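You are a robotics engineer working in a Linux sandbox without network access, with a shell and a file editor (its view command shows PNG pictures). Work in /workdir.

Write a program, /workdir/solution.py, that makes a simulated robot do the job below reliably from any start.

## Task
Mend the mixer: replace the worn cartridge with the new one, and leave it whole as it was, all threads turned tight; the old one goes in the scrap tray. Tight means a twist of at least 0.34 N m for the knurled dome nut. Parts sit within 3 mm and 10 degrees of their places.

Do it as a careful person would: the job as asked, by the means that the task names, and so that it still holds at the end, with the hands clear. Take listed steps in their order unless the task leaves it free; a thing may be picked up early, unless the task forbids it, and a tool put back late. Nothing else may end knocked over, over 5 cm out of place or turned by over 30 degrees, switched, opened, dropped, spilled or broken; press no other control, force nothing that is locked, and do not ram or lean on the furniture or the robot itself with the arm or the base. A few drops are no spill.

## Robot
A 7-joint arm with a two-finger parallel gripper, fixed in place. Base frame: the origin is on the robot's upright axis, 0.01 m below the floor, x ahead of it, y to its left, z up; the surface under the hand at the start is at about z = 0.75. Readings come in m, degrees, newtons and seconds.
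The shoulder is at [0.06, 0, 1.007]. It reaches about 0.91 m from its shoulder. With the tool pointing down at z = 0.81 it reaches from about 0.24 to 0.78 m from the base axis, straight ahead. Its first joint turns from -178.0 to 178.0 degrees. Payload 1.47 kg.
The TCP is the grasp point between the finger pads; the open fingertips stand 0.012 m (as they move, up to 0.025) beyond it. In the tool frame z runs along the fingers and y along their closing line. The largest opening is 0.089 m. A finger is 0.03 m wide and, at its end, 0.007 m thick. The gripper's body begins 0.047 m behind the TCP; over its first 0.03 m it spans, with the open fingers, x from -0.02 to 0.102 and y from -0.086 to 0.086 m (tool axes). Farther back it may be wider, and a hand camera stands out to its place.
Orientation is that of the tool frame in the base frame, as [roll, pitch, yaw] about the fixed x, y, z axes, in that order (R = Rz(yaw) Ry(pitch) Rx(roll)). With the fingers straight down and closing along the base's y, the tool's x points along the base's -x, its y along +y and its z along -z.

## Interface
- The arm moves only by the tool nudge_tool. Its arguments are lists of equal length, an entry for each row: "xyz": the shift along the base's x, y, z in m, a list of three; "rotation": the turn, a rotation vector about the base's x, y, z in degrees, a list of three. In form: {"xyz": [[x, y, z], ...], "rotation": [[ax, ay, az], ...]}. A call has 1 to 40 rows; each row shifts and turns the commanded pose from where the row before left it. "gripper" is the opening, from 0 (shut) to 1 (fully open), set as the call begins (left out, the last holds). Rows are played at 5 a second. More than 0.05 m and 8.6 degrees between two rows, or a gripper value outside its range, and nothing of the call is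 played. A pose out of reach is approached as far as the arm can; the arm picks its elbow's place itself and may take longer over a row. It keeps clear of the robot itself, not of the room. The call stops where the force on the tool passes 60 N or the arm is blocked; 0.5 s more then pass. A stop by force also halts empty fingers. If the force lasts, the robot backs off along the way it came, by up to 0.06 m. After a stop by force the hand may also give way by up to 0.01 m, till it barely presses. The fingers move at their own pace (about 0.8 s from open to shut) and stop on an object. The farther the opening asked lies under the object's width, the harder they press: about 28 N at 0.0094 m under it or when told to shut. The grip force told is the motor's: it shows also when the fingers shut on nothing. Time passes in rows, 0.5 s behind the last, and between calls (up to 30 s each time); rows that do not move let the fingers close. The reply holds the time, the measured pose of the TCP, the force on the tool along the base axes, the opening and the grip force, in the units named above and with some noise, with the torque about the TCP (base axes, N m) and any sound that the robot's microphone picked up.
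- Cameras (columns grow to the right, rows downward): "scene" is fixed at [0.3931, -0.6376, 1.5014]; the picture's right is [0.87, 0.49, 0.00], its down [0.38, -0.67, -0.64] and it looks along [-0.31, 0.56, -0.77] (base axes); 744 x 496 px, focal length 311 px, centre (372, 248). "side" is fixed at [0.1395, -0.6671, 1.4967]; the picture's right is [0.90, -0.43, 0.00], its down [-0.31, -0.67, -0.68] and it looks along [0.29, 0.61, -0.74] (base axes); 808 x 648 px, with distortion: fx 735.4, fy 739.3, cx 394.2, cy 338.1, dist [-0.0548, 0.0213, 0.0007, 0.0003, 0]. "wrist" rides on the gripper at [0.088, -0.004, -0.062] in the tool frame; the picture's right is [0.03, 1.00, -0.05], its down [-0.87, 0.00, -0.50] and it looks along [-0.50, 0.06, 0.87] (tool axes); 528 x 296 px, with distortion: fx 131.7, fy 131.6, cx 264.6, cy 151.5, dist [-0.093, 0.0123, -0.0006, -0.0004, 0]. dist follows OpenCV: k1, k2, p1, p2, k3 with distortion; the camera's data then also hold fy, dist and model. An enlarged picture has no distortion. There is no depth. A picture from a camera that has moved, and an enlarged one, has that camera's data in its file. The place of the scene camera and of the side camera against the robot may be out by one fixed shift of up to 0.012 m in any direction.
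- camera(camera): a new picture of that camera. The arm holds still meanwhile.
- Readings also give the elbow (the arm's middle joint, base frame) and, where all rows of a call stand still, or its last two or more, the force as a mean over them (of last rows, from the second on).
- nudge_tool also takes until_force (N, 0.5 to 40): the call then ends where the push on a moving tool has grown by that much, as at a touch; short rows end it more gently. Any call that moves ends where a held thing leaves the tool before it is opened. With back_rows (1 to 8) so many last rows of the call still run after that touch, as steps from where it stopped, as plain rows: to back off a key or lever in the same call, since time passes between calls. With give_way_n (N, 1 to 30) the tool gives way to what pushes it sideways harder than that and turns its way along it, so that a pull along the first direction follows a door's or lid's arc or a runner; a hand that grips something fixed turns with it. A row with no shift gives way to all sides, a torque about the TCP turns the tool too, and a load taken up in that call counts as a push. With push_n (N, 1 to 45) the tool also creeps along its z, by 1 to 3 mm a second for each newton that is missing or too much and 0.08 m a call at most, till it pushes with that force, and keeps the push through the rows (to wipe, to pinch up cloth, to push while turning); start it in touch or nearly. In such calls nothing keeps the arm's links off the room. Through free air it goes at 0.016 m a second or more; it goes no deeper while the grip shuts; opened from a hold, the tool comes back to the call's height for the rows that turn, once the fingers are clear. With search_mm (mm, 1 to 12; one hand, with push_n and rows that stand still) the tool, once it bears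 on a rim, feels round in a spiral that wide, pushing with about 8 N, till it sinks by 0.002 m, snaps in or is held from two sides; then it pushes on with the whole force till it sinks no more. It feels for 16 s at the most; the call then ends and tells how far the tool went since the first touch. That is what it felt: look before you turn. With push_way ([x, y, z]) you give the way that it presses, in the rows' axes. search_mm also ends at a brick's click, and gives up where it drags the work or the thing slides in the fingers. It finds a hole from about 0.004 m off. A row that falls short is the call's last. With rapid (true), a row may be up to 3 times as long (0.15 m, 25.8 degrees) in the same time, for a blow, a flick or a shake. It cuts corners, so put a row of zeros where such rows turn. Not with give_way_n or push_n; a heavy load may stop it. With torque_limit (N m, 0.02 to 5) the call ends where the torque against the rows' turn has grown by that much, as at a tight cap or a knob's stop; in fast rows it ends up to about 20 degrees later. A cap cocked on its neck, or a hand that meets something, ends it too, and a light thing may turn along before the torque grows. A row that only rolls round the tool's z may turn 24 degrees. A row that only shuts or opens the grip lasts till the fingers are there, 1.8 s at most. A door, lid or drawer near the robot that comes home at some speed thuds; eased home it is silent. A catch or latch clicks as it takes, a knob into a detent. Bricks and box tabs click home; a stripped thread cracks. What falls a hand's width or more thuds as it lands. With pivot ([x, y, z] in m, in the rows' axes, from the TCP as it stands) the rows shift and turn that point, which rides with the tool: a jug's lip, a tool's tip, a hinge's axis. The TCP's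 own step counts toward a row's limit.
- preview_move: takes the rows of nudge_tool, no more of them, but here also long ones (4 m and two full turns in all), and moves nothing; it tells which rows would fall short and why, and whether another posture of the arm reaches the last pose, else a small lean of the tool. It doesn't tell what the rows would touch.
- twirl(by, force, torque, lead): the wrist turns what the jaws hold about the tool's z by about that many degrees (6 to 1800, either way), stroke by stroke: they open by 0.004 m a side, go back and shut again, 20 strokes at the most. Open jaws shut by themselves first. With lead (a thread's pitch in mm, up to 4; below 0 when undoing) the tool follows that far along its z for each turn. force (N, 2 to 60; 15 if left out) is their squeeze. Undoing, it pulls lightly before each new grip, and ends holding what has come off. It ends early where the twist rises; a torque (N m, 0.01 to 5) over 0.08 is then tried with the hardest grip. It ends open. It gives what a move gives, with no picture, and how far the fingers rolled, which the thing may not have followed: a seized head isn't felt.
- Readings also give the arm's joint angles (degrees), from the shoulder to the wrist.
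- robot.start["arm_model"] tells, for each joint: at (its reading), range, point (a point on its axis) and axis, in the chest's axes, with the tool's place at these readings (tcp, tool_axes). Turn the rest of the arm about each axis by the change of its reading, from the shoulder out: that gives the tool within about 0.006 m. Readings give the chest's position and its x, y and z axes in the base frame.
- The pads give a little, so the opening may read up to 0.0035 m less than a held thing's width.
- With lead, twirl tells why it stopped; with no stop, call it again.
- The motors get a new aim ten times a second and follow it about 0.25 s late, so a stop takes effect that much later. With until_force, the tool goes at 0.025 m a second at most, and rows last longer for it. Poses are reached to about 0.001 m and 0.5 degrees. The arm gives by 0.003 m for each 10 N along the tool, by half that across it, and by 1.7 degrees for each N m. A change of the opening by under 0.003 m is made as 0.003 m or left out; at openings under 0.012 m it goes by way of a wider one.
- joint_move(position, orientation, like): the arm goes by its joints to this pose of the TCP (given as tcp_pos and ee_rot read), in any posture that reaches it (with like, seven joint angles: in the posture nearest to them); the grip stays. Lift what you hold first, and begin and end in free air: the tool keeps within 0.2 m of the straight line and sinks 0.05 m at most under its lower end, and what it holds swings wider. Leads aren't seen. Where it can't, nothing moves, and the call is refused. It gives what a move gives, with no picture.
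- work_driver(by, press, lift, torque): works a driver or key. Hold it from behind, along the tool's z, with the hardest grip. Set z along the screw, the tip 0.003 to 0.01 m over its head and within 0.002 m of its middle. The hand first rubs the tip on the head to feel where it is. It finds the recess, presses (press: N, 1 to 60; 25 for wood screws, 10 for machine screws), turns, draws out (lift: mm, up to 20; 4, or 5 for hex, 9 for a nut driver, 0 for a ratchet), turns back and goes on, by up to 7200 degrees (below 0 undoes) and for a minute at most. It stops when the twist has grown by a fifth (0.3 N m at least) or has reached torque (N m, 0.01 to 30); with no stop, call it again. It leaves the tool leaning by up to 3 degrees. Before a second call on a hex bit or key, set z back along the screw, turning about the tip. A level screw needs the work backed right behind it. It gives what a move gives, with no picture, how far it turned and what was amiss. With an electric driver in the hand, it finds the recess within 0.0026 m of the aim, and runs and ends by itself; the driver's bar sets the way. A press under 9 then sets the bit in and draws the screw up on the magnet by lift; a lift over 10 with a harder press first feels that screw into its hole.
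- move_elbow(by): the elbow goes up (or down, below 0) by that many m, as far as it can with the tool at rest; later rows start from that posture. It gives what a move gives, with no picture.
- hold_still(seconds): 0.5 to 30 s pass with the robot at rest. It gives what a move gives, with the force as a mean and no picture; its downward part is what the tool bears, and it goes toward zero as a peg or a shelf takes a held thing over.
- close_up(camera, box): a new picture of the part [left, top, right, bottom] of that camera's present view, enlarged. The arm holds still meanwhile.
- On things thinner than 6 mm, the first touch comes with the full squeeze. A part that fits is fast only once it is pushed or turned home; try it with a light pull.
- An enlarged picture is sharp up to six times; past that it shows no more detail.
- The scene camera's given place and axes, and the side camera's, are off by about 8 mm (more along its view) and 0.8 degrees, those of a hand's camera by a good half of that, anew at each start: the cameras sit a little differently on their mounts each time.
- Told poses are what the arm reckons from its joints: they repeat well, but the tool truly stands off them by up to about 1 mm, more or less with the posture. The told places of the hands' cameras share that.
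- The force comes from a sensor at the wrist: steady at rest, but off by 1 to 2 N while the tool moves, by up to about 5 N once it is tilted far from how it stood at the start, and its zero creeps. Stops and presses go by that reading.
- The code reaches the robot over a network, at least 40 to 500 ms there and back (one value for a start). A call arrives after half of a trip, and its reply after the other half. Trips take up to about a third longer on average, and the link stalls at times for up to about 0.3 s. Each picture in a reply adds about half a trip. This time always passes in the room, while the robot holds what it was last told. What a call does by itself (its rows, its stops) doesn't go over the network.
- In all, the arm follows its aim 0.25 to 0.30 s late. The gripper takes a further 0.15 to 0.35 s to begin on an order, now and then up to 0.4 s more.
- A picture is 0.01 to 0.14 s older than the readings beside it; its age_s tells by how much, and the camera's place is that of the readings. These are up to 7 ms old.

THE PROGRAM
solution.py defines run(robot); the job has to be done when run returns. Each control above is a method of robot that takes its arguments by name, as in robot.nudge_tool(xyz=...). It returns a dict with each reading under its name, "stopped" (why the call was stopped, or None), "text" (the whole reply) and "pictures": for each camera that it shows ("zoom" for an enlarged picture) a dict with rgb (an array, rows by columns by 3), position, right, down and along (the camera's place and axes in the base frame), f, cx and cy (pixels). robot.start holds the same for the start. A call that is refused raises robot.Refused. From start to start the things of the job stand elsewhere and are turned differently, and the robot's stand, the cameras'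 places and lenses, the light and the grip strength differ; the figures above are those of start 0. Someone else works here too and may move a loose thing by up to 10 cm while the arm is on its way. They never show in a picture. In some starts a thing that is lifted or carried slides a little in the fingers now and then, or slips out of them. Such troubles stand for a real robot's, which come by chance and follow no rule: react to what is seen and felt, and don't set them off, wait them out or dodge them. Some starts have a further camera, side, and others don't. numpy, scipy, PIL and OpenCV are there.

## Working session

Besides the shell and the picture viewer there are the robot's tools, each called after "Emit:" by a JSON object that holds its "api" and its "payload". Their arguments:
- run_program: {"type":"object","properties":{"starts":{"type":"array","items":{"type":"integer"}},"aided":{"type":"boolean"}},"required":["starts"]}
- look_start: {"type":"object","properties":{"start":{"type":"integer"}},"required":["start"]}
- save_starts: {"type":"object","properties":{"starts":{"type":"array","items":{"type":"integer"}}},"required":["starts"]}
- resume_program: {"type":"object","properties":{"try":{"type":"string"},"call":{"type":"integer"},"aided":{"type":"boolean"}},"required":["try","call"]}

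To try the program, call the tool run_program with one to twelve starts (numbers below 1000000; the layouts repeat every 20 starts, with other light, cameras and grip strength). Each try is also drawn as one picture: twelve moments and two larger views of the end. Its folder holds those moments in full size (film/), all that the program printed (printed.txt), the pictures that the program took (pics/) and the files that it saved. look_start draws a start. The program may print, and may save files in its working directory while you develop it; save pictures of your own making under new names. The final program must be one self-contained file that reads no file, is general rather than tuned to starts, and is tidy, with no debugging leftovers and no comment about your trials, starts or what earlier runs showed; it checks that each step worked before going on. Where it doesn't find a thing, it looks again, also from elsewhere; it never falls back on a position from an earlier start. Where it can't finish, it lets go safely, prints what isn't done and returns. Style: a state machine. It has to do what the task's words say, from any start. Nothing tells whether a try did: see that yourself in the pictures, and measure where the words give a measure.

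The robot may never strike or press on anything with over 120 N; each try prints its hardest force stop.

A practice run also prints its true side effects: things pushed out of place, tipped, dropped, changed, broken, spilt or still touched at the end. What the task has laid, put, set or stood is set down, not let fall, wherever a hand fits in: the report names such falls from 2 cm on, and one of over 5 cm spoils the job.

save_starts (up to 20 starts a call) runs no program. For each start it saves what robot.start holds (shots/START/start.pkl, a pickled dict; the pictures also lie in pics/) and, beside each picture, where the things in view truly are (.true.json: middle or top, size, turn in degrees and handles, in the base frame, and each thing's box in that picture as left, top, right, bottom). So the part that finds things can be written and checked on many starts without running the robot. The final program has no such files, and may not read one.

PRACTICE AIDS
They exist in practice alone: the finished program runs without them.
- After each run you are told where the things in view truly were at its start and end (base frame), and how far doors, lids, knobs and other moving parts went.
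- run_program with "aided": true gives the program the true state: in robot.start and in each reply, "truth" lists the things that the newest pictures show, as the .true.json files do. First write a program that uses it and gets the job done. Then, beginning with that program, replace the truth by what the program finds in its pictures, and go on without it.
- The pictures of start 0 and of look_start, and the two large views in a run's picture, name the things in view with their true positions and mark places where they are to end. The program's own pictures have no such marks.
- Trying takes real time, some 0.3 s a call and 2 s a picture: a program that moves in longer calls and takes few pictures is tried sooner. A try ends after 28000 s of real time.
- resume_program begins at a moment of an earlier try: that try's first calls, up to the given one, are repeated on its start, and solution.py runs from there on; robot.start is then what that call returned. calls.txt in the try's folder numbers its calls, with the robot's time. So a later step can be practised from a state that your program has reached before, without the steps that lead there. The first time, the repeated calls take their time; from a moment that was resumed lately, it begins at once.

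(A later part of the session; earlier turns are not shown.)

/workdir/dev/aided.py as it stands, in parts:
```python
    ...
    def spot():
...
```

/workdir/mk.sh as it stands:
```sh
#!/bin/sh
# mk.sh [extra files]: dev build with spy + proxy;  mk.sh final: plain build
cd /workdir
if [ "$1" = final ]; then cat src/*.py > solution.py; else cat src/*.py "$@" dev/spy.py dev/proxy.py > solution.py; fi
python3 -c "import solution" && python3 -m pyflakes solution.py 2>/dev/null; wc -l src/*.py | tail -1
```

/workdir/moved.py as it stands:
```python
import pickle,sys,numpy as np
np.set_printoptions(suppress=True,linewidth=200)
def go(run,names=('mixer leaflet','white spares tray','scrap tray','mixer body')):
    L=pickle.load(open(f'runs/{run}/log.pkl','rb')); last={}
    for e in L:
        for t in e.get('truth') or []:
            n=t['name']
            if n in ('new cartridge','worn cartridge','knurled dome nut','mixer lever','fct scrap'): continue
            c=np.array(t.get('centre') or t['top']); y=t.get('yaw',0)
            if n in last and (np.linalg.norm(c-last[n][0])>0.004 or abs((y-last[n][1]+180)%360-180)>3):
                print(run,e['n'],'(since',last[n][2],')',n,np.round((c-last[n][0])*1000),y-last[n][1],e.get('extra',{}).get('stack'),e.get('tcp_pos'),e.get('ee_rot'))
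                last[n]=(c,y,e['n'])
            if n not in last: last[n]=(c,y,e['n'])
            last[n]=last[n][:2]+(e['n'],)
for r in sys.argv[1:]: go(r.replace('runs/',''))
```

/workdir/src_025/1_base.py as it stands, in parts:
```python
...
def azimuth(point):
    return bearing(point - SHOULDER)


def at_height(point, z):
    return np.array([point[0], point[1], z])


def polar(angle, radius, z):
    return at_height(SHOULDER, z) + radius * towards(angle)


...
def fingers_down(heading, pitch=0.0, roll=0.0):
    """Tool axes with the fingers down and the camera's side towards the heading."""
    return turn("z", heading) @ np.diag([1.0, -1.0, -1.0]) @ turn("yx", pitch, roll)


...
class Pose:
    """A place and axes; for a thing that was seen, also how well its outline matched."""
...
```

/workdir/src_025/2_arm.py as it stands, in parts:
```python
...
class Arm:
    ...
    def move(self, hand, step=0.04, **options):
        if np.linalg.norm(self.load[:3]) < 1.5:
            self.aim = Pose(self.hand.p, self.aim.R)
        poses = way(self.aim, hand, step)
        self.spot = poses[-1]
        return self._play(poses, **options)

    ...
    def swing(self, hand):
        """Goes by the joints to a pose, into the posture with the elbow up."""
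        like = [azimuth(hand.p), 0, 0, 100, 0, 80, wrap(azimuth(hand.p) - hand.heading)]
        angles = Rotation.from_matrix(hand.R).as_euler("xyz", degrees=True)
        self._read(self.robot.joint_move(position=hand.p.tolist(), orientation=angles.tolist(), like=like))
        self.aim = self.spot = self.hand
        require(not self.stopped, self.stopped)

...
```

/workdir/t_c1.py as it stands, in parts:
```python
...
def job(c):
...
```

Emit:
{"api": "run_program", "payload": {"starts": [21,22,25,27,28,30,33,36], "aided": true}}

```text
start 21: the program ran to its end; ended at 624 s after 300 calls; force stops 0; side effects: none; picture: runs/027_start21/film.png
truly, at the start (base frame, m): mixer body middle [0.447, -0.091, 0.789], turned -68.0 degrees; new cartridge middle [0.408, 0.158, 0.78], turned -97.0 degrees; knurled dome nut middle [0.479, -0.078, 0.847], turned -121.0 degrees; mixer lever middle [0.447, -0.09, 0.884], turned -68.0 degrees; fct scrap top [0.424, -0.403, 0.744], turned -70.0 degrees; scrap tray middle [0.424, -0.403, 0.751], turned -70.0 degrees
truly, at the end (base frame, m): mixer body middle [0.451, -0.089, 0.789], turned -66.0 degrees; new cartridge middle [0.569, 0.193, 0.776], turned 81.0 degrees; knurled dome nut middle [0.539, 0.069, 0.757], turned 163.0 degrees; mixer lever middle [0.553, -0.273, 0.759], turned -119.0 degrees; worn cartridge middle [0.424, -0.402, 0.764], turned 42.0 degrees; fct scrap top [0.424, -0.403, 0.744], turned -70.0 degrees; white spares tray middle [0.435, 0.166, 0.746], turned -76.0 degrees; green t-shirt middle [0.579, 0.395, 0.776], its own corners (two of the hem, then the upper outer ends) [[0.499, 0.387, 0.744], [0.571, 0.417, 0.742], [0.612, 0.301, 0.742], [0.509, 0.457, 0.743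]], the middle of its top edge [0.679, 0.358, 0.742], 17% lying open; mixer leaflet middle [0.753, -0.044, 0.866], turned -81.0 degrees
Could not scrap the worn cartridge: TEST tipped worn cartridge.
Could not put the new cartridge in: TEST tipped new cartridge.
Could not put the new cartridge in: out of reach, approached as far as the arm can.
Could not put the new cartridge in: out of reach, approached as far as the arm can.
Could not put the new cartridge in: out of reach, approached as far as the arm can.
Could not put the new cartridge in: out of reach, approached as far as the arm can.
Could not put the new cartridge in: out of reach, approached as far as the arm can.
Could not put the new cartridge in: out of reach, approached as far as the arm can.
Could not put the new cartridge in: out of reach, approached as far as the arm can.
Not done: put the new cartridge in.
Not done: start the nut.
Not done: screw the nut down.
Not done: check the nut is down.
Not done: tighten the nut.
Not done: straighten the mixer.
Not done: put the lever on.
Not done: inspect the mixer.
calls 300 wall 601

start 22: the program ran to its end; ended at 1837 s after 720 calls; force stops 0; side effects: none; picture: runs/027_start22/film.png
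truly, at the start (base frame, m): mixer body middle [0.441, 0.184, 0.783], turned -44.0 degrees; new cartridge middle [0.357, 0.388, 0.775], turned 101.0 degrees; knurled dome nut middle [0.464, 0.208, 0.839], turned -44.0 degrees; mixer lever middle [0.441, 0.184, 0.876], turned -44.0 degrees; fct scrap top [0.636, -0.151, 0.74], turned -62.0 degrees; scrap tray middle [0.636, -0.151, 0.746], turned -62.0 degrees
truly, at the end (base frame, m): mixer body middle [0.441, 0.184, 0.783], turned -44.0 degrees; new cartridge middle [0.475, 0.299, 0.753], turned 52.0 degrees; knurled dome nut middle [0.63, 0.148, 0.752], turned 86.0 degrees; mixer lever middle [0.595, 0.028, 0.754], turned -88.0 degrees; worn cartridge middle [0.636, -0.151, 0.757], turned 45.0 degrees; fct scrap top [0.636, -0.151, 0.74], turned -62.0 degrees; white spares tray middle [0.353, 0.377, 0.742], turned -33.0 degrees; mixer leaflet middle [0.739, 0.295, 0.868], turned -54.0 degrees; green t-shirt middle [0.382, 0.604, 0.771], its own corners (two of the hem, then the upper outer ends) [[0.315, 0.56, 0.739], [0.365, 0.619, 0.737], [0.455, 0.535, 0.737], [0.291, 0.627, 0.738]], the middle of its top edge [0.488, 0.617, 0.737], 17% lying open
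Could not scrap the worn cartridge: TEST tipped worn cartridge.
Could not put the new cartridge in: it slipped out of the fingers.
Could not put the new cartridge in: the new cartridge cannot be stood up.
Could not put the new cartridge in: the new cartridge cannot be stood up.
Could not put the new cartridge in: the new cartridge cannot be stood up.
Could not put the new cartridge in: it slipped out of the fingers.
Could not put the new cartridge in: something is in the way of the fingers.
Could not put the new cartridge in: something is in the way of the fingers.
Could not put the new cartridge in: something is in the way of the fingers.
Not done: put the new cartridge in.
Not done: start the nut.
Not done: screw the nut down.
Not done: check the nut is down.
Not done: tighten the nut.
Not done: straighten the mixer.
Not done: put the lever on.
Not done: inspect the mixer.
calls 720 wall 1573

start 25: the program ran to its end; ended at 1355 s after 504 calls; force stops 0; side effects: none; picture: runs/027_start25/film.png
truly, at the start (base frame, m): mixer body middle [0.427, 0.122, 0.79], turned -61.0 degrees; new cartridge middle [0.366, 0.319, 0.782], turned -49.0 degrees; knurled dome nut middle [0.455, 0.137, 0.846], turned -109.0 degrees; mixer lever middle [0.427, 0.122, 0.88], turned -61.0 degrees; fct scrap top [0.668, -0.223, 0.749], turned -90.0 degrees; white spares tray middle [0.394, 0.326, 0.75], turned -31.0 degrees; mixer leaflet middle [0.763, 0.2, 0.87], turned -59.0 degrees
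truly, at the end (base frame, m): mixer body middle [0.425, 0.121, 0.79], turned -59.0 degrees; new cartridge middle [0.451, 0.137, 0.846], turned -59.0 degrees; knurled dome nut middle [0.452, 0.138, 0.844], turned 125.0 degrees; mixer lever middle [0.425, 0.121, 0.88], turned -59.0 degrees; worn cartridge middle [0.668, -0.222, 0.767], turned -20.0 degrees; fct scrap top [0.668, -0.223, 0.749], turned -90.0 degrees; white spares tray middle [0.491, 0.27, 0.75], turned -146.0 degrees; mixer leaflet middle [0.766, 0.201, 0.87], turned -60.0 degrees
Could not scrap the worn cartridge: TEST tipped worn cartridge.
Could not put the new cartridge in: TEST tipped new cartridge.
Could not start the nut: TEST tipped nut.
Could not check the nut is down: it is not on its seat.
The nut is tightened to 0.58 N m.
Could not put the lever on: it slipped out of the fingers.
The mixer is mended, and the worn cartridge lies in the scrap tray.
calls 504 wall 1278

start 27: the program ran to its end; ended at 674 s after 305 calls; force stops 0; side effects: none; picture: runs/027_start27/film.png
truly, at the start (base frame, m): mixer body middle [0.38, 0.341, 0.784], turned -7.0 degrees; new cartridge middle [0.136, 0.438, 0.775], turned -80.0 degrees; knurled dome nut middle [0.384, 0.376, 0.843], turned -7.0 degrees; mixer lever middle [0.38, 0.342, 0.882], turned -7.0 degrees; fct scrap top [0.507, 0.185, 0.739], turned -26.0 degrees; mixer leaflet middle [0.487, 0.629, 0.867], turned -31.0 degrees; white spares tray middle [0.151, 0.451, 0.741], turned -21.0 degrees
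truly, at the end (base frame, m): mixer body middle [0.379, 0.342, 0.784], turned -8.0 degrees; new cartridge middle [0.202, 0.585, 0.771], turned 136.0 degrees; knurled dome nut middle [0.293, 0.526, 0.752], turned 7.0 degrees; mixer lever middle [0.579, 0.33, 0.754], turned -88.0 degrees; worn cartridge middle [0.505, 0.186, 0.759], turned 83.0 degrees; fct scrap top [0.507, 0.185, 0.739], turned -26.0 degrees; white spares tray middle [0.151, 0.451, 0.741], turned -21.0 degrees; green t-shirt middle [0.038, 0.776, 0.77], its own corners (two of the hem, then the upper outer ends) [[-0.007, 0.71, 0.738], [0.017, 0.784, 0.737], [0.132, 0.741, 0.736], [-0.054, 0.762, 0.738]], the middle of its top edge [0.131, 0.829, 0.737], 17% lying open; mixer leaflet middle [0.487, 0.629, 0.867], turned -31.0 degrees
Could not scrap the worn cartridge: TEST tipped worn cartridge.
Could not put the new cartridge in: TEST tipped new cartridge.
Could not put the new cartridge in: out of reach, approached as far as the arm can.
Could not put the new cartridge in: out of reach, approached as far as the arm can.
Could not put the new cartridge in: out of reach, approached as far as the arm can.
Could not put the new cartridge in: out of reach, approached as far as the arm can.
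Could not put the new cartridge in: out of reach, approached as far as the arm can.
Could not put the new cartridge in: out of reach, approached as far as the arm can.
Could not put the new cartridge in: out of reach, approached as far as the arm can.
Not done: put the new cartridge in.
Not done: start the nut.
Not done: screw the nut down.
Not done: check the nut is down.
Not done: tighten the nut.
Not done: straighten the mixer.
Not done: put the lever on.
Not done: inspect the mixer.
calls 305 wall 679

start 28: the program ran to its end; ended at 735 s after 310 calls; force stops 0; side effects: none; picture: runs/027_start28/film.png
truly, at the start (base frame, m): mixer body middle [0.518, 0.089, 0.787], turned -41.0 degrees; new cartridge middle [0.38, 0.305, 0.779], turned 66.0 degrees; knurled dome nut middle [0.538, 0.112, 0.839], turned 121.0 degrees; mixer lever middle [0.518, 0.089, 0.873], turned -41.0 degrees; fct scrap top [0.677, -0.094, 0.747], turned -71.0 degrees; scrap tray middle [0.677, -0.094, 0.754], turned -71.0 degrees
truly, at the end (base frame, m): mixer body middle [0.517, 0.091, 0.787], turned -44.0 degrees; new cartridge middle [0.396, 0.232, 0.761], turned -99.0 degrees; knurled dome nut middle [0.732, 0.081, 0.758], turned -12.0 degrees; mixer lever middle [0.538, 0.307, 0.76], turned 33.0 degrees; fct scrap top [0.678, -0.095, 0.747], turned -70.0 degrees; white spares tray middle [0.379, 0.333, 0.749], turned -2.0 degrees; mixer leaflet middle [0.739, 0.371, 0.867], turned -48.0 degrees; green t-shirt middle [0.355, 0.646, 0.778], its own corners (two of the hem, then the upper outer ends) [[0.292, 0.596, 0.746], [0.337, 0.66, 0.745], [0.434, 0.584, 0.744], [0.262, 0.661, 0.746]], the middle of its top edge [0.46, 0.669, 0.745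], 17% lying open
Could not scrap the worn cartridge: TEST tipped worn cartridge.
Could not put the new cartridge in: TEST tipped new cartridge.
Could not put the new cartridge in: out of reach, approached as far as the arm can.
Could not put the new cartridge in: out of reach, approached as far as the arm can.
Could not put the new cartridge in: out of reach, approached as far as the arm can.
Could not put the new cartridge in: out of reach, approached as far as the arm can.
Could not put the new cartridge in: out of reach, approached as far as the arm can.
Could not put the new cartridge in: out of reach, approached as far as the arm can.
Could not put the new cartridge in: out of reach, approached as far as the arm can.
Not done: put the new cartridge in.
Not done: start the nut.
Not done: screw the nut down.
Not done: check the nut is down.
Not done: tighten the nut.
Not done: straighten the mixer.
Not done: put the lever on.
Not done: inspect the mixer.
calls 310 wall 744

start 30: the program ran to its end; ended at 701 s after 317 calls; force stops 0; side effects: none; picture: runs/027_start30/film.png
truly, at the start (base frame, m): mixer body middle [0.473, -0.267, 0.782], turned -96.0 degrees; new cartridge middle [0.444, 0.025, 0.772], turned 0.0 degrees; knurled dome nut middle [0.508, -0.271, 0.84], turned -96.0 degrees; mixer lever middle [0.473, -0.268, 0.879], turned -96.0 degrees; fct scrap top [0.446, -0.478, 0.737], turned -98.0 degrees; scrap tray middle [0.446, -0.478, 0.744], turned -98.0 degrees; mixer leaflet middle [0.733, -0.199, 0.857], turned -95.0 degrees
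truly, at the end (base frame, m): mixer body middle [0.473, -0.268, 0.782], turned -96.0 degrees; new cartridge middle [0.444, 0.025, 0.772], turned 0.0 degrees; knurled dome nut middle [0.598, 0.06, 0.749], turned -124.0 degrees; mixer lever middle [0.567, -0.076, 0.751], turned 172.0 degrees; worn cartridge middle [0.415, -0.395, 0.751], turned -90.0 degrees; fct scrap top [0.454, -0.494, 0.737], turned -92.0 degrees; scrap tray middle [0.454, -0.494, 0.744], turned -92.0 degrees; mixer leaflet middle [0.733, -0.199, 0.857], turned -95.0 degrees; white spares tray middle [0.471, 0.04, 0.738], turned -82.0 degrees
Could not scrap the worn cartridge: TEST tipped worn cartridge.
Could not pull the worn cartridge: something is in the way of the fingers.
Could not pull the worn cartridge: something is in the way of the fingers.
Could not pull the worn cartridge: the fingers did not shut on it.
Could not pull the worn cartridge: something is in the way of the fingers.
Could not pull the worn cartridge: something is in the way of the fingers.
Could not pull the worn cartridge: something is in the way of the fingers.
Could not pull the worn cartridge: something is in the way of the fingers.
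Could not pull the worn cartridge: something is in the way of the fingers.
Not done: pull the worn cartridge.
Not done: scrap the worn cartridge.
Not done: put the new cartridge in.
Not done: start the nut.
Not done: screw the nut down.
Not done: check the nut is down.
Not done: tighten the nut.
Not done: straighten the mixer.
Not done: put the lever on.
Not done: inspect the mixer.
calls 317 wall 668

start 33: the program ran to its end; ended at 872 s after 347 calls; force stops 0; side effects: none; picture: runs/027_start33/film.png
truly, at the start (base frame, m): mixer body middle [0.45, 0.308, 0.789], turned -33.0 degrees; new cartridge middle [0.159, 0.509, 0.78], turned -86.0 degrees; knurled dome nut middle [0.468, 0.336, 0.845], turned -33.0 degrees; mixer lever middle [0.45, 0.308, 0.882], turned -33.0 degrees; fct scrap top [0.64, 0.161, 0.745], turned -21.0 degrees; scrap tray middle [0.64, 0.161, 0.753], turned -21.0 degrees
truly, at the end (base frame, m): mixer body middle [0.45, 0.309, 0.789], turned -34.0 degrees; new cartridge middle [0.338, 0.339, 0.759], turned -21.0 degrees; knurled dome nut middle [0.296, 0.401, 0.757], turned -111.0 degrees; mixer lever middle [0.348, 0.5, 0.76], turned -30.0 degrees; worn cartridge middle [0.64, 0.169, 0.762], turned 76.0 degrees; fct scrap top [0.64, 0.161, 0.745], turned -21.0 degrees; white spares tray middle [0.173, 0.522, 0.748], turned -77.0 degrees; mixer leaflet middle [0.64, 0.604, 0.873], turned -38.0 degrees; scrap tray middle [0.64, 0.161, 0.753], turned -21.0 degrees
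Could not scrap the worn cartridge: TEST tipped worn cartridge.
Could not put the new cartridge in: TEST tipped new cartridge.
Could not put the new cartridge in: something is in the way of the fingers.
Could not put the new cartridge in: something is in the way of the fingers.
Could not put the new cartridge in: something is in the way of the fingers.
Could not put the new cartridge in: something is in the way of the fingers.
Could not put the new cartridge in: something is in the way of the fingers.
Could not put the new cartridge in: something is in the way of the fingers.
Could not put the new cartridge in: out of reach, approached as far as the arm can.
Not done: put the new cartridge in.
Not done: start the nut.
Not done: screw the nut down.
Not done: check the nut is down.
Not done: tighten the nut.
Not done: straighten the mixer.
Not done: put the lever on.
Not done: inspect the mixer.
calls 347 wall 823

start 36: the program ran to its end; ended at 3098 s after 1271 calls; force stops 0; side effects: none; picture: runs/027_start36/film.png
truly, at the start (base frame, m): mixer body middle [0.594, 0.204, 0.787], turned -21.0 degrees; new cartridge middle [0.359, 0.403, 0.778], turned 126.0 degrees; knurled dome nut middle [0.606, 0.235, 0.842], turned 25.0 degrees; mixer lever middle [0.594, 0.204, 0.878], turned -21.0 degrees; fct scrap top [0.668, -0.059, 0.744], turned -103.0 degrees; white spares tray middle [0.35, 0.419, 0.746], turned -23.0 degrees
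truly, at the end (base frame, m): mixer body middle [0.593, 0.206, 0.787], turned -22.0 degrees; new cartridge middle [0.605, 0.235, 0.843], turned -22.0 degrees; knurled dome nut middle [0.441, 0.294, 0.766], turned -52.0 degrees; mixer lever middle [0.515, 0.405, 0.758], turned 6.0 degrees; worn cartridge middle [0.667, -0.059, 0.778], turned -96.0 degrees; fct scrap top [0.668, -0.059, 0.744], turned -103.0 degrees; white spares tray middle [0.35, 0.419, 0.746], turned -23.0 degrees; mixer leaflet middle [0.76, 0.374, 0.867], turned -59.0 degrees; green t-shirt middle [0.434, 0.716, 0.775], its own corners (two of the hem, then the upper outer ends) [[0.363, 0.678, 0.743], [0.418, 0.733, 0.742], [0.5, 0.64, 0.741], [0.345, 0.747, 0.743]], the middle of its top edge [0.541, 0.719, 0.742], 17% lying open
Could not scrap the worn cartridge: TEST tipped worn cartridge.
Could not put the new cartridge in: TEST tipped new cartridge.
Could not start the nut: TEST tipped nut.
Could not check the nut is down: it is not on its seat.
Could not start the nut: the nut cannot be stood up.
Could not check the nut is down: it is not on its seat.
Could not start the nut: the nut cannot be stood up.
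Could not check the nut is down: it is not on its seat.
Could not start the nut: the nut cannot be stood up.
Could not check the nut is down: it is not on its seat.
Could not start the nut: the nut cannot be stood up.
Could not check the nut is down: it is not on its seat.
Could not start the nut: the nut cannot be stood up.
Could not check the nut is down: it is not on its seat.
Could not start the nut: the nut cannot be stood up.
Could not check the nut is down: it is not on its seat.
Could not start the nut: the nut cannot be stood up.
Could not check the nut is down: it is not on its seat.
Not done: start the nut.
Not done: screw the nut down.
Not done: check the nut is down.
Not done: tighten the nut.
Not done: straighten the mixer.
Not done: put the lever on.
Not done: inspect the mixer.
calls 1271 wall 2644
```

```bash
cd /workdir; tr_() { sed -n "/TEST tipped $2/,\$p" runs/027_start$1/trace.txt | grep -vE 'press =|twist|stroke =|recover|find (new|nut|worn)|insert_new $|approach =|pull =' | sed 's/ T\[[^]]*\]//; s/new cartridge/new/g; s/  */ /g' | cut -c1-125 | head -$3; echo; }; tr_ 21 new 11; tr_ 28 new 6; tr_ 33 new 10; tr_ 30 worn 8; tr_ 36 nut 26
```

```text
 252 !! fit: TEST tipped new gap 0.0391 F [-0.3 -0. 0.8 0. 0. -0. ]
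 263 examine = True first 0.63 new m0.47 at [399.4 34. 759.1] h-171.3 tilt88 ERR [1.1 1. 0. ] yaw-90 truetilt90
 263 choose = 0 of 18 merit 0.027 clear 0.031 r 0.34
 268 feel = False p[395.2 60.7 772.1] w88 lean27.4 F[-0.4 -0.2 0.4] gap50.9
 270 lay 
 270 choose = 12 of 540 merit 0.064 clear 0.031 r 0.53
 274 feel = True p[557.8 194.3 769.5] w-31 lean61.1 F[0. 0.4 1.2] gap36.0
 276 = p[513.2 201.5 793.4] w-34 lean61.1 F[-0.1 -0. 0.7] gap57.6
 280 !! find: out of reach, approached as far as the arm can gap 0.0888 F [-0.3 0.2 0.9 -0. -0.1 -0.1]
 283 !! find: out of reach, approached as far as the arm can gap 0.0888 F [-0.2 -0.1 0.8 0. -0.1 -0. ]
 286 !! find: out of reach, approached as far as the arm can gap 0.0888 F [-0.1 0.2 0.4 -0. -0.1 -0. ]

 256 !! fit: TEST tipped new gap 0.0384 F [-0.1 0.1 0.7 -0. -0. -0. ]
 266 !! find: out of reach, approached as far as the arm can gap 0.0884 F [-0.3 -0.5 0.6 0.1 -0.1 0.1]
 273 !! find: out of reach, approached as far as the arm can gap 0.0884 F [-0.4 -0.8 0.6 0.2 -0.2 0.1]
 280 !! find: out of reach, approached as far as the arm can gap 0.0884 F [-0.3 -1. 0.4 0.2 -0.1 0.1]
 287 !! find: out of reach, approached as far as the arm can gap 0.0884 F [-0.6 -0.8 0.5 0.2 -0.2 0.1]
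 294 !! find: out of reach, approached as far as the arm can gap 0.0884 F [-0.2 -1.1 0.5 0.2 -0.1 0.1]

 248 !! fit: TEST tipped new gap 0.0396 F [-0.1 -0. 0.9 0.1 -0. -0. ]
 259 examine = True first 0.65 new m0.54 at [352.1 370.8 759.3] h-21.7 tilt91 ERR [-0.6 -1. -0.5] yaw-91 truetilt90
 259 choose = 2 of 18 merit -0.001 clear -0.006 r 0.45
 264 feel = True p[345.4 352. 784.7] w17 lean0.0 F[-0.4 -0.3 1.2] gap50.4
 264 !! approach: something is in the way of the fingers gap 0.0504 F [-0.4 -0.3 1.2 -0. -0. -0. ]
 273 examine = True first 0.64 new m0.52 at [352. 371. 759.2] h-21.7 tilt91 ERR [-0.6 -0.8 -0.3] yaw-91 truetilt90
 273 choose = 2 of 18 merit -0.001 clear -0.006 r 0.45
 278 feel = True p[345.1 351.8 784.4] w18 lean0.1 F[-0.3 -0.2 1.2] gap50.4
 278 !! approach: something is in the way of the fingers gap 0.0504 F [-0.3 -0.2 1.2 0. 0. 0. ]
 287 examine = True first 0.64 new m0.52 at [352.1 370.7 758.9] h-21.7 tilt91 ERR [-0.6 -1.1 -0.9] yaw-91 truetilt90

 195 !! scrap_worn: TEST tipped worn cartridge gap 0.0396 F [-0. -0.3 1.3 0. -0. 0. ]
 197 pull_worn 
 206 examine = True first 0.52 worn cartridge m0.49 at [ 448.2 -395.7 751.4] h-89.0 tilt90 ERR [-0.6 -0.4 1.2] yaw-89 truetil
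 206 choose = 0 of 15 merit 0.026 clear 0.001 r 0.54
 211 feel = True p[ 412. -396.8 782.4] w-131 lean28.1 F[-0.2 -0. 0.1] gap51.4
 211 !! approach: something is in the way of the fingers gap 0.0514 F [-0.2 -0. 0.1 0. -0. 0. ]
 213 pull_worn 
 220 examine = True first 0.55 worn cartridge m0.48 at [ 448.4 -395.8 751.5] h-87.3 tilt91 ERR [-0.5 -0.4 1. ] yaw-87 truetil

 350 !! fit: TEST tipped nut gap 0.082 F [ 0.1 0. 1.2 0. -0. 0. ]
 352 check_down 
 359 examine = True first 0.60 nut m0.55 at [418. 280.3 771.5] h-0.4 tilt179 ERR [ 0.8 0.4 -0.5] yaw-33 truetilt180
 359 locate = inf
 359 !! check_down: it is not on its seat gap 0.0888 F [-1.8 -0.4 0.9 0.1 -0.2 0. ]
 361 free_nut 
 361 start_nut 
 367 examine = True first 0.60 nut m0.57 at [418. 280.3 771.6] h0.4 tilt179 ERR [ 0.8 0.4 -0.5] yaw-33 truetilt180
 367 choose = 18 of 69 merit 0.028 clear 0.038 r 0.46
 372 feel = False p[415.6 285.2 770.2] w81 lean28.1 F[-0.2 -0.2 0.2] gap66.9
 374 lay 
 374 choose = 4 of 540 merit 0.058 clear 0.034 r 0.47
 378 feel = True p[430.7 284.5 771.3] w0 lean62.3 F[0.3 0.1 1.7] gap52.1
 380 = p[393.6 258. 794.4] w0 lean62.3 F[ 0. -0.1 1.6] gap74.5
 387 examine = True first 0.61 nut m0.51 at [422.7 291.6 765.3] h-76.5 tilt91 ERR [ 0.4 -0.5 -0.9] yaw-115 truetilt90
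 387 choose = 1 of 18 merit -0.000 clear 0.037 r 0.48
 392 feel = False p[432.4 298.9 776.5] w-1 lean0.3 F[-0.2 -0.1 0.1] gap67.5
 394 lay 
 394 choose = 4 of 540 merit 0.058 clear 0.033 r 0.48
 398 feel = True p[438.6 291.5 776.4] w0 lean0.3 F[-0.7 -0.6 2.6] gap51.5
 400 = p[438.7 291.5 826.3] w0 lean0.2 F[-0.2 -0.2 2. ] gap73.1
 407 examine = True first 0.59 nut m0.50 at [428.6 284.6 765.8] h-77.1 tilt91 ERR [ 0.3 0.3 -0.5] yaw-115 truetilt90
 407 choose = 1 of 18 merit -0.000 clear 0.034 r 0.48
 412 feel = False p[437.7 291.6 777.6] w-0 lean0.2 F[-0. 0.1 0.4] gap67.2
 414 lay 
 414 choose = 4 of 540 merit 0.058 clear 0.033 r 0.48
```

```bash
cd /workdir && cat > lj.py <<'E'
import pickle,sys,numpy as np
np.set_printoptions(suppress=True,linewidth=200)
L=pickle.load(open(f'runs/{sys.argv[1]}/log.pkl','rb'))
for n in sys.argv[2:]:
    a,b=(n.split('-')*2)[:2]
    for e in L[int(a):int(b)+1]:
        if 'tcp_pos' in e: print(e['n'],np.round(e['tcp_pos'],3),np.round(e['ee_rot']),'J',np.round(e['joint angles']),'el',np.round(e['elbow'],2),[f'{k[:12]}:{v}' for k,v in e.items() if k.startswith('out of')])
E
python3 lj.py 027_start21 1-3 246 248-252 256 264 271-280; python3 lj.py 027_start28 250-252 258-266; python3 - <<'E'
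import pickle
L=pickle.load(open('/workdir/runs/027_start21/log.pkl','rb'))
print(L[0]['arm_model']['range']); print(L[280]['text'][-420:])
E
```

```text
2 [ 0.265 -0.344  1.12 ] [-180.   -0.  -59.] J [-54. -14.  -4. 107.  -1.  88.   1.] el [0.04 0.02 1.3 ] []
3 [ 0.265 -0.344  1.12 ] [-180.   -0.  -59.] J [-54. -14.  -4. 107.  -1.  88.   1.] el [0.04 0.02 1.3 ] []
246 [0.409 0.158 0.819] [-180.    0.   -7.] J [-37.  -2.  61. 146.   4.  35.  28.] el [0.1  0.03 1.3 ] []
248 [0.41  0.158 0.949] [-180.    0.   -7.] J [-29. -24.  49. 135.  20.  63.  14.] el [0.   0.08 1.29] []
249 [0.395 0.07  0.948] [180. -52. -81.] J [-40. -24.  75. 137. -26.  73. 123.] el [0.01 0.11 1.28] []
250 [0.394 0.07  0.842] [180. -52. -81.] J [-69. -27. 106. 141. -24.  59. 132.] el [0.06 0.15 1.26] []
251 [0.394 0.07  0.814] [180. -52. -81.] J [-75. -32. 113. 141. -21.  54. 132.] el [0.06 0.18 1.25] []
252 [0.394 0.07  0.814] [180. -52. -81.] J [-75. -32. 113. 141. -21.  54. 132.] el [0.06 0.18 1.25] []
256 [0.388 0.11  0.948] [180. -52. -81.] J [-42. -15.  84. 131. -30.  81. 132.] el [0.04 0.08 1.29] []
264 [0.392 0.084 0.949] [180.  27.  99.] J [ 34. -17.  -3. 139. -28.  71. -56.] el [ 0.03 -0.02  1.3 ] []
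271 [0.395 0.06  0.949] [-180.   27.   99.] J [ 33. -18.  -6. 140. -30.  70. -58.] el [ 0.03 -0.03  1.3 ] []
272 [0.556 0.195 0.948] [-180.  -61.  -10.] J [-64. -48.  93. 147.   6. -13.  53.] el [0.01 0.22 1.2 ] []
273 [0.556 0.194 0.827] [-180.  -61.  -10.] J [-79. -62. 115. 145.  12. -26.  64.] el [0.06 0.27 1.13] []
274 [0.558 0.194 0.77 ] [-180.  -61.  -10.] J [-83. -71. 122. 141.  16. -29.  69.] el [0.07 0.29 1.08] []
275 [0.557 0.195 0.769] [-180.  -61.  -10.] J [-83. -71. 122. 141.  16. -29.  69.] el [0.07 0.29 1.08] []
276 [0.513 0.202 0.793] [-180.  -61.  -10.] J [-72. -67. 120. 149.  19. -26.  69.] el [0.02 0.28 1.1 ] []
277 [0.514 0.202 0.949] [-180.  -61.  -10.] J [-69. -29. 118. 138.  88. -29. -27.] el [0.05 0.17 1.25] []
278 [0.513 0.202 0.948] [-180.  -61.  -10.] J [-69. -29. 118. 138.  88. -29. -27.] el [0.04 0.17 1.25] []
279 [0.513 0.202 0.948] [-180.  -61.  -10.] J [-69. -29. 118. 138.  88. -29. -27.] el [0.04 0.17 1.25] []
280 [0.551 0.196 0.949] [178. -18.  12.] J [-150.  -26.  173.   83.  176.  -53. -166.] el [0.22 0.08 1.25] ['out of reach:row 9 (row 9: joint 3, 5 at its end (1 is at the shoulder); short by 0.004 m and 4.0 degrees)']
250 [0.378 0.306 0.816] [180.  -0. 157.] J [  25.    9.   19.  134.   -5.   37. -110.] el [0.14 0.06 1.29] []
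251 [0.379 0.306 0.819] [180.  -0. 157.] J [  25.    9.   19.  134.   -4.   38. -110.] el [0.14 0.06 1.29] []
252 [0.378 0.306 0.937] [180.  -0. 157.] J [  24.   -4.   20.  126.    2.   57. -115.] el [0.08 0.03 1.3 ] []
258 [0.347 0.238 0.833] [180. -57.  -8.] J [ 41.  36.  38. 148.  83. -78.  -5.] el [0.19 0.16 1.22] []
259 [0.347 0.239 0.936] [180. -57.  -8.] J [ 34.  13.  47. 146. 100. -69. -28.] el [0.12 0.09 1.29] []
260 [0.347 0.239 0.936] [180. -57.  -8.] J [ 34.  13.  47. 146. 100. -69. -28.] el [0.12 0.09 1.29] []
261 [0.348 0.239 0.936] [180. -57.  -8.] J [ 34.  13.  47. 146. 100. -69. -28.] el [0.12 0.09 1.29] []
262 [0.388 0.232 0.935] [180.   0.  36.] J [  15.   19.   25.  100.  171.  -63. -172.] el [0.19 0.06 1.27] []
264 [0.416 0.218 0.937] [180.   0. -35.] J [  13.   22.   24.   95.  170.  -65. -105.] el [0.2  0.06 1.26] []
266 [0.39  0.253 0.935] [180.  -0.  89.] J [ -14.   69.  101.  104.  113.  -95. -175.] el [ 0.33 -0.02  1.12] ['out of reach:row 17 (row 17: joint 6, 7 at its end (1 is at the shoulder); short by 0.002 m and 8.0 degrees)']
[[-175.0, 175.0], [-116.0, 118.0], [-175.0, 175.0], [-3.0, 181.0], [-175.0, 175.0], [-95.0, 178.0], [-175.0, 175.0]]
8
grip_force: 0.1
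joint angles: [-150.2, -26.5, 173.3, 83.0, 176.5, -53.0, -165.5]
elbow: [0.217, 0.083, 1.246]
out of reach, approached as far as the arm can: row 9 (row 9: joint 3, 5 at its end (1 is at the shoulder); short by 0.004 m and 4.0 degrees)
joints allow a turn about the tool's z of: [340.0, -10.0]
chest position: [-0.0, 0.0001, 1.007]
chest axes: [[1.0, -0.0001, 0.0], [0.0001, 1.0, 0.0], [0.0, 0.0, 1.0]]
```

```bash
cd /workdir
python3 moved.py runs/027_start25 runs/027_start22 runs/027_start30 runs/027_start33| grep -v 'mixer body' | cut -c1-170 | head -14
cat > dev/x3.py <<'E'

def _prep(job):
    b,arm=job.bench,job.arm
    az=azimuth(arm.hand.p)
    for f in (lambda:arm.move(Pose(at_height(arm.hand.p,1.05),arm.spot.R)), lambda:arm.swing(Pose(polar(az,.4,1.12),fingers_down(az)))):
        try: f()
        except Exception as e: print('ERR',e)
        print(arm.hand.p,arm.joints)
E
python3 mkr.py 027_start28 266 done dev/x3.py
```

```text
027_start25 258 (since 257 ) white spares tray [4. 0. 0.] -4.0 ['insert_new'] [0.3666, 0.2629, 0.7778] [179.9, 27.7, 144.7]
027_start25 260 (since 259 ) white spares tray [ -3.  -3. 151.] 0.0 ['insert_new', 'lay'] [0.3667, 0.2625, 0.944] [180.0, 27.7, 144.8]
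027_start25 261 (since 260 ) white spares tray [198.  19.  53.] -101.0 ['insert_new', 'lay'] [0.518, 0.3659, 0.944] [-179.2, -61.7, 37.8]
027_start25 262 (since 261 ) white spares tray [  -9.  -12. -115.] 3.0 ['insert_new', 'lay'] [0.5176, 0.366, 0.8286] [-179.2, -61.7, 37.8]
027_start25 263 (since 262 ) white spares tray [ -6.  -6. -39.] 26.0 ['insert_new', 'lay', 'feel'] [0.5174, 0.3654, 0.7889] [-179.3, -62.0, 37.7]
027_start25 264 (since 263 ) white spares tray [ -3. -17. -19.] -61.0 ['insert_new', 'lay'] [0.5174, 0.3654, 0.7892] [-179.3, -62.0, 38.2]
027_start25 265 (since 264 ) white spares tray [-84. -37. -31.] 22.0 ['insert_new', 'lay'] [0.483, 0.3382, 0.812] [-179.3, -62.0, 38.2]
027_start30 195 (since 194 ) scrap tray [-1. -4.  0.] 2.0 ['scrap_worn'] [0.3968, -0.3958, 0.8041] [179.4, -61.6, 44.2]
027_start30 239 (since 238 ) scrap tray [2. 5. 0.] -1.0 ['pull_worn', 'approach', 'feel'] [0.4211, -0.3963, 0.7637] [-179.8, 27.9, 179.7]
027_start30 240 (since 239 ) scrap tray [8. 5. 0.] 7.0 ['pull_worn'] [0.4213, -0.3963, 0.7649] [-179.7, 28.0, 179.7]
027_start30 241 (since 240 ) scrap tray [-1. -5.  0.] 0.0 ['recover'] [0.421, -0.3964, 0.7635] [179.9, 27.7, 179.5]
027_start30 300 (since 299 ) scrap tray [  2. -11.   0.] -2.0 ['pull_worn', 'rake', 'feel'] [0.4661, -0.4082, 0.7718] [-180.0, -20.0, -21.6]
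027_start30 301 (since 300 ) scrap tray [-2. -6.  0.] 0.0 ['recover'] [0.4661, -0.4082, 0.7719] [-180.0, -20.0, -21.6]
 1406 total
```

Emit:
{"api": "resume_program", "payload": {"try": "027_start28", "call": 266, "aided": true}}

```text
start 28: the program ran to its end; ended at 641 s after 3 calls; force stops 0; side effects: none; picture: runs/028_start28/film.png
truly, at the start (base frame, m): mixer body middle [0.518, 0.089, 0.787], turned -41.0 degrees; new cartridge middle [0.38, 0.305, 0.779], turned 66.0 degrees; knurled dome nut middle [0.538, 0.112, 0.839], turned 121.0 degrees; mixer lever middle [0.518, 0.089, 0.873], turned -41.0 degrees; fct scrap top [0.677, -0.094, 0.747], turned -71.0 degrees; scrap tray middle [0.677, -0.094, 0.754], turned -71.0 degrees
truly, at the end (base frame, m): mixer body middle [0.517, 0.091, 0.787], turned -44.0 degrees; new cartridge middle [0.396, 0.232, 0.761], turned -99.0 degrees; knurled dome nut middle [0.732, 0.081, 0.758], turned -12.0 degrees; mixer lever middle [0.538, 0.307, 0.76], turned 33.0 degrees; worn cartridge middle [0.678, -0.095, 0.765], turned 22.0 degrees; fct scrap top [0.678, -0.095, 0.747], turned -70.0 degrees; white spares tray middle [0.379, 0.333, 0.749], turned -2.0 degrees
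ERR out of reach, approached as far as the arm can
[0.3885 0.2522 0.9437] [-14.0, 67.9, 101.8, 104.2, 113.7, -95.1, -175.1]
[0.3774 0.243  1.1204] [35.1, -14.4, 1.9, 106.7, 0.5, 87.6, -0.3]
calls 3 wall 6
```

```bash
cd /workdir && python3 - <<'E'
import pickle,glob,numpy as np
for d in sorted(glob.glob('runs/025*')+glob.glob('runs/023_start1[179]')+glob.glob('runs/023_start3[157]')):
    L=pickle.load(open(d+'/log.pkl','rb')); T={}
    for e in L:
        for t in e.get('truth') or []: T.setdefault(t['name'],t)
    J=np.array([e['joint angles'] for e in L[3:] if 'joint angles' in e])
    s=next(e['extra']['s'] for e in L if 's' in e.get('extra',{}))
    print(d[5:],round(s,2),T['white spares tray']['size'],T['scrap tray']['size'],np.round(np.subtract(T['white spares tray']['centre'],T['new cartridge']['centre'])[:2],3),'j3',abs(J[:,2]).max(),'j5',abs(J[:,4]).max(),'j6',J[:,5].min(),'j7',abs(J[:,6]).max())
E
```

```text
023_start11 0.98 [0.112, 0.112, 0.012] [0.122, 0.13, 0.021] [-0.027  0.003] j3 44.4 j5 31.9 j6 31.9 j7 131.7
023_start17 1.02 [0.104, 0.104, 0.012] [0.114, 0.137, 0.022] [0.024 0.005] j3 31.1 j5 31.1 j6 30.2 j7 136.2
023_start19 0.97 [0.119, 0.119, 0.013] [0.125, 0.131, 0.021] [0.026 0.012] j3 28.0 j5 16.9 j6 34.7 j7 131.6
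023_start31 0.98 [0.112, 0.112, 0.012] [0.122, 0.13, 0.021] [-0.027  0.003] j3 47.5 j5 36.9 j6 32.1 j7 133.8
023_start35 0.98 [0.111, 0.111, 0.012] [0.128, 0.13, 0.022] [ 0.022 -0.008] j3 38.1 j5 23.3 j6 36.7 j7 141.2
023_start37 1.01 [0.104, 0.104, 0.012] [0.114, 0.137, 0.022] [0.024 0.005] j3 31.8 j5 19.9 j6 36.6 j7 135.9
025_start21 1.04 [0.108, 0.108, 0.011] [0.126, 0.129, 0.021] [0.027 0.008] j3 36.0 j5 20.2 j6 32.6 j7 135.7
025_start22 1.02 [0.116, 0.116, 0.013] [0.112, 0.135, 0.022] [-0.004 -0.008] j3 56.8 j5 25.6 j6 39.1 j7 138.3
025_start24 0.99 [0.115, 0.115, 0.012] [0.111, 0.129, 0.021] [ 0.006 -0.01 ] j3 36.6 j5 18.5 j6 32.9 j7 135.9
025_start25 0.98 [0.109, 0.109, 0.011] [0.126, 0.13, 0.022] [0.028 0.007] j3 25.1 j5 15.7 j6 38.3 j7 135.9
025_start27 1.06 [0.115, 0.115, 0.012] [0.117, 0.13, 0.021] [0.015 0.013] j3 39.2 j5 26.8 j6 37.3 j7 136.2
025_start28 0.94 [0.117, 0.117, 0.011] [0.113, 0.132, 0.022] [-0.001  0.028] j3 26.8 j5 22.8 j6 37.2 j7 133.5
025_start29 1.02 [0.112, 0.112, 0.012] [0.123, 0.126, 0.024] [-0.026  0.004] j3 45.1 j5 34.5 j6 38.8 j7 135.7
025_start30 1.06 [0.102, 0.102, 0.011] [0.114, 0.141, 0.023] [0.027 0.015] j3 35.0 j5 18.6 j6 33.6 j7 133.6
025_start32 0.98 [0.103, 0.103, 0.011] [0.112, 0.139, 0.022] [-0.017 -0.006] j3 45.3 j5 37.3 j6 32.4 j7 134.6
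025_start33 1.02 [0.11, 0.11, 0.013] [0.115, 0.135, 0.022] [0.014 0.013] j3 48.9 j5 17.5 j6 31.9 j7 134.6
025_start34 0.93 [0.118, 0.118, 0.012] [0.115, 0.13, 0.022] [0.005 0.015] j3 30.9 j5 22.3 j6 33.1 j7 127.2
025_start36 1.0 [0.111, 0.111, 0.012] [0.122, 0.12, 0.02] [-0.009  0.016] j3 32.9 j5 21.7 j6 33.2 j7 129.3
```

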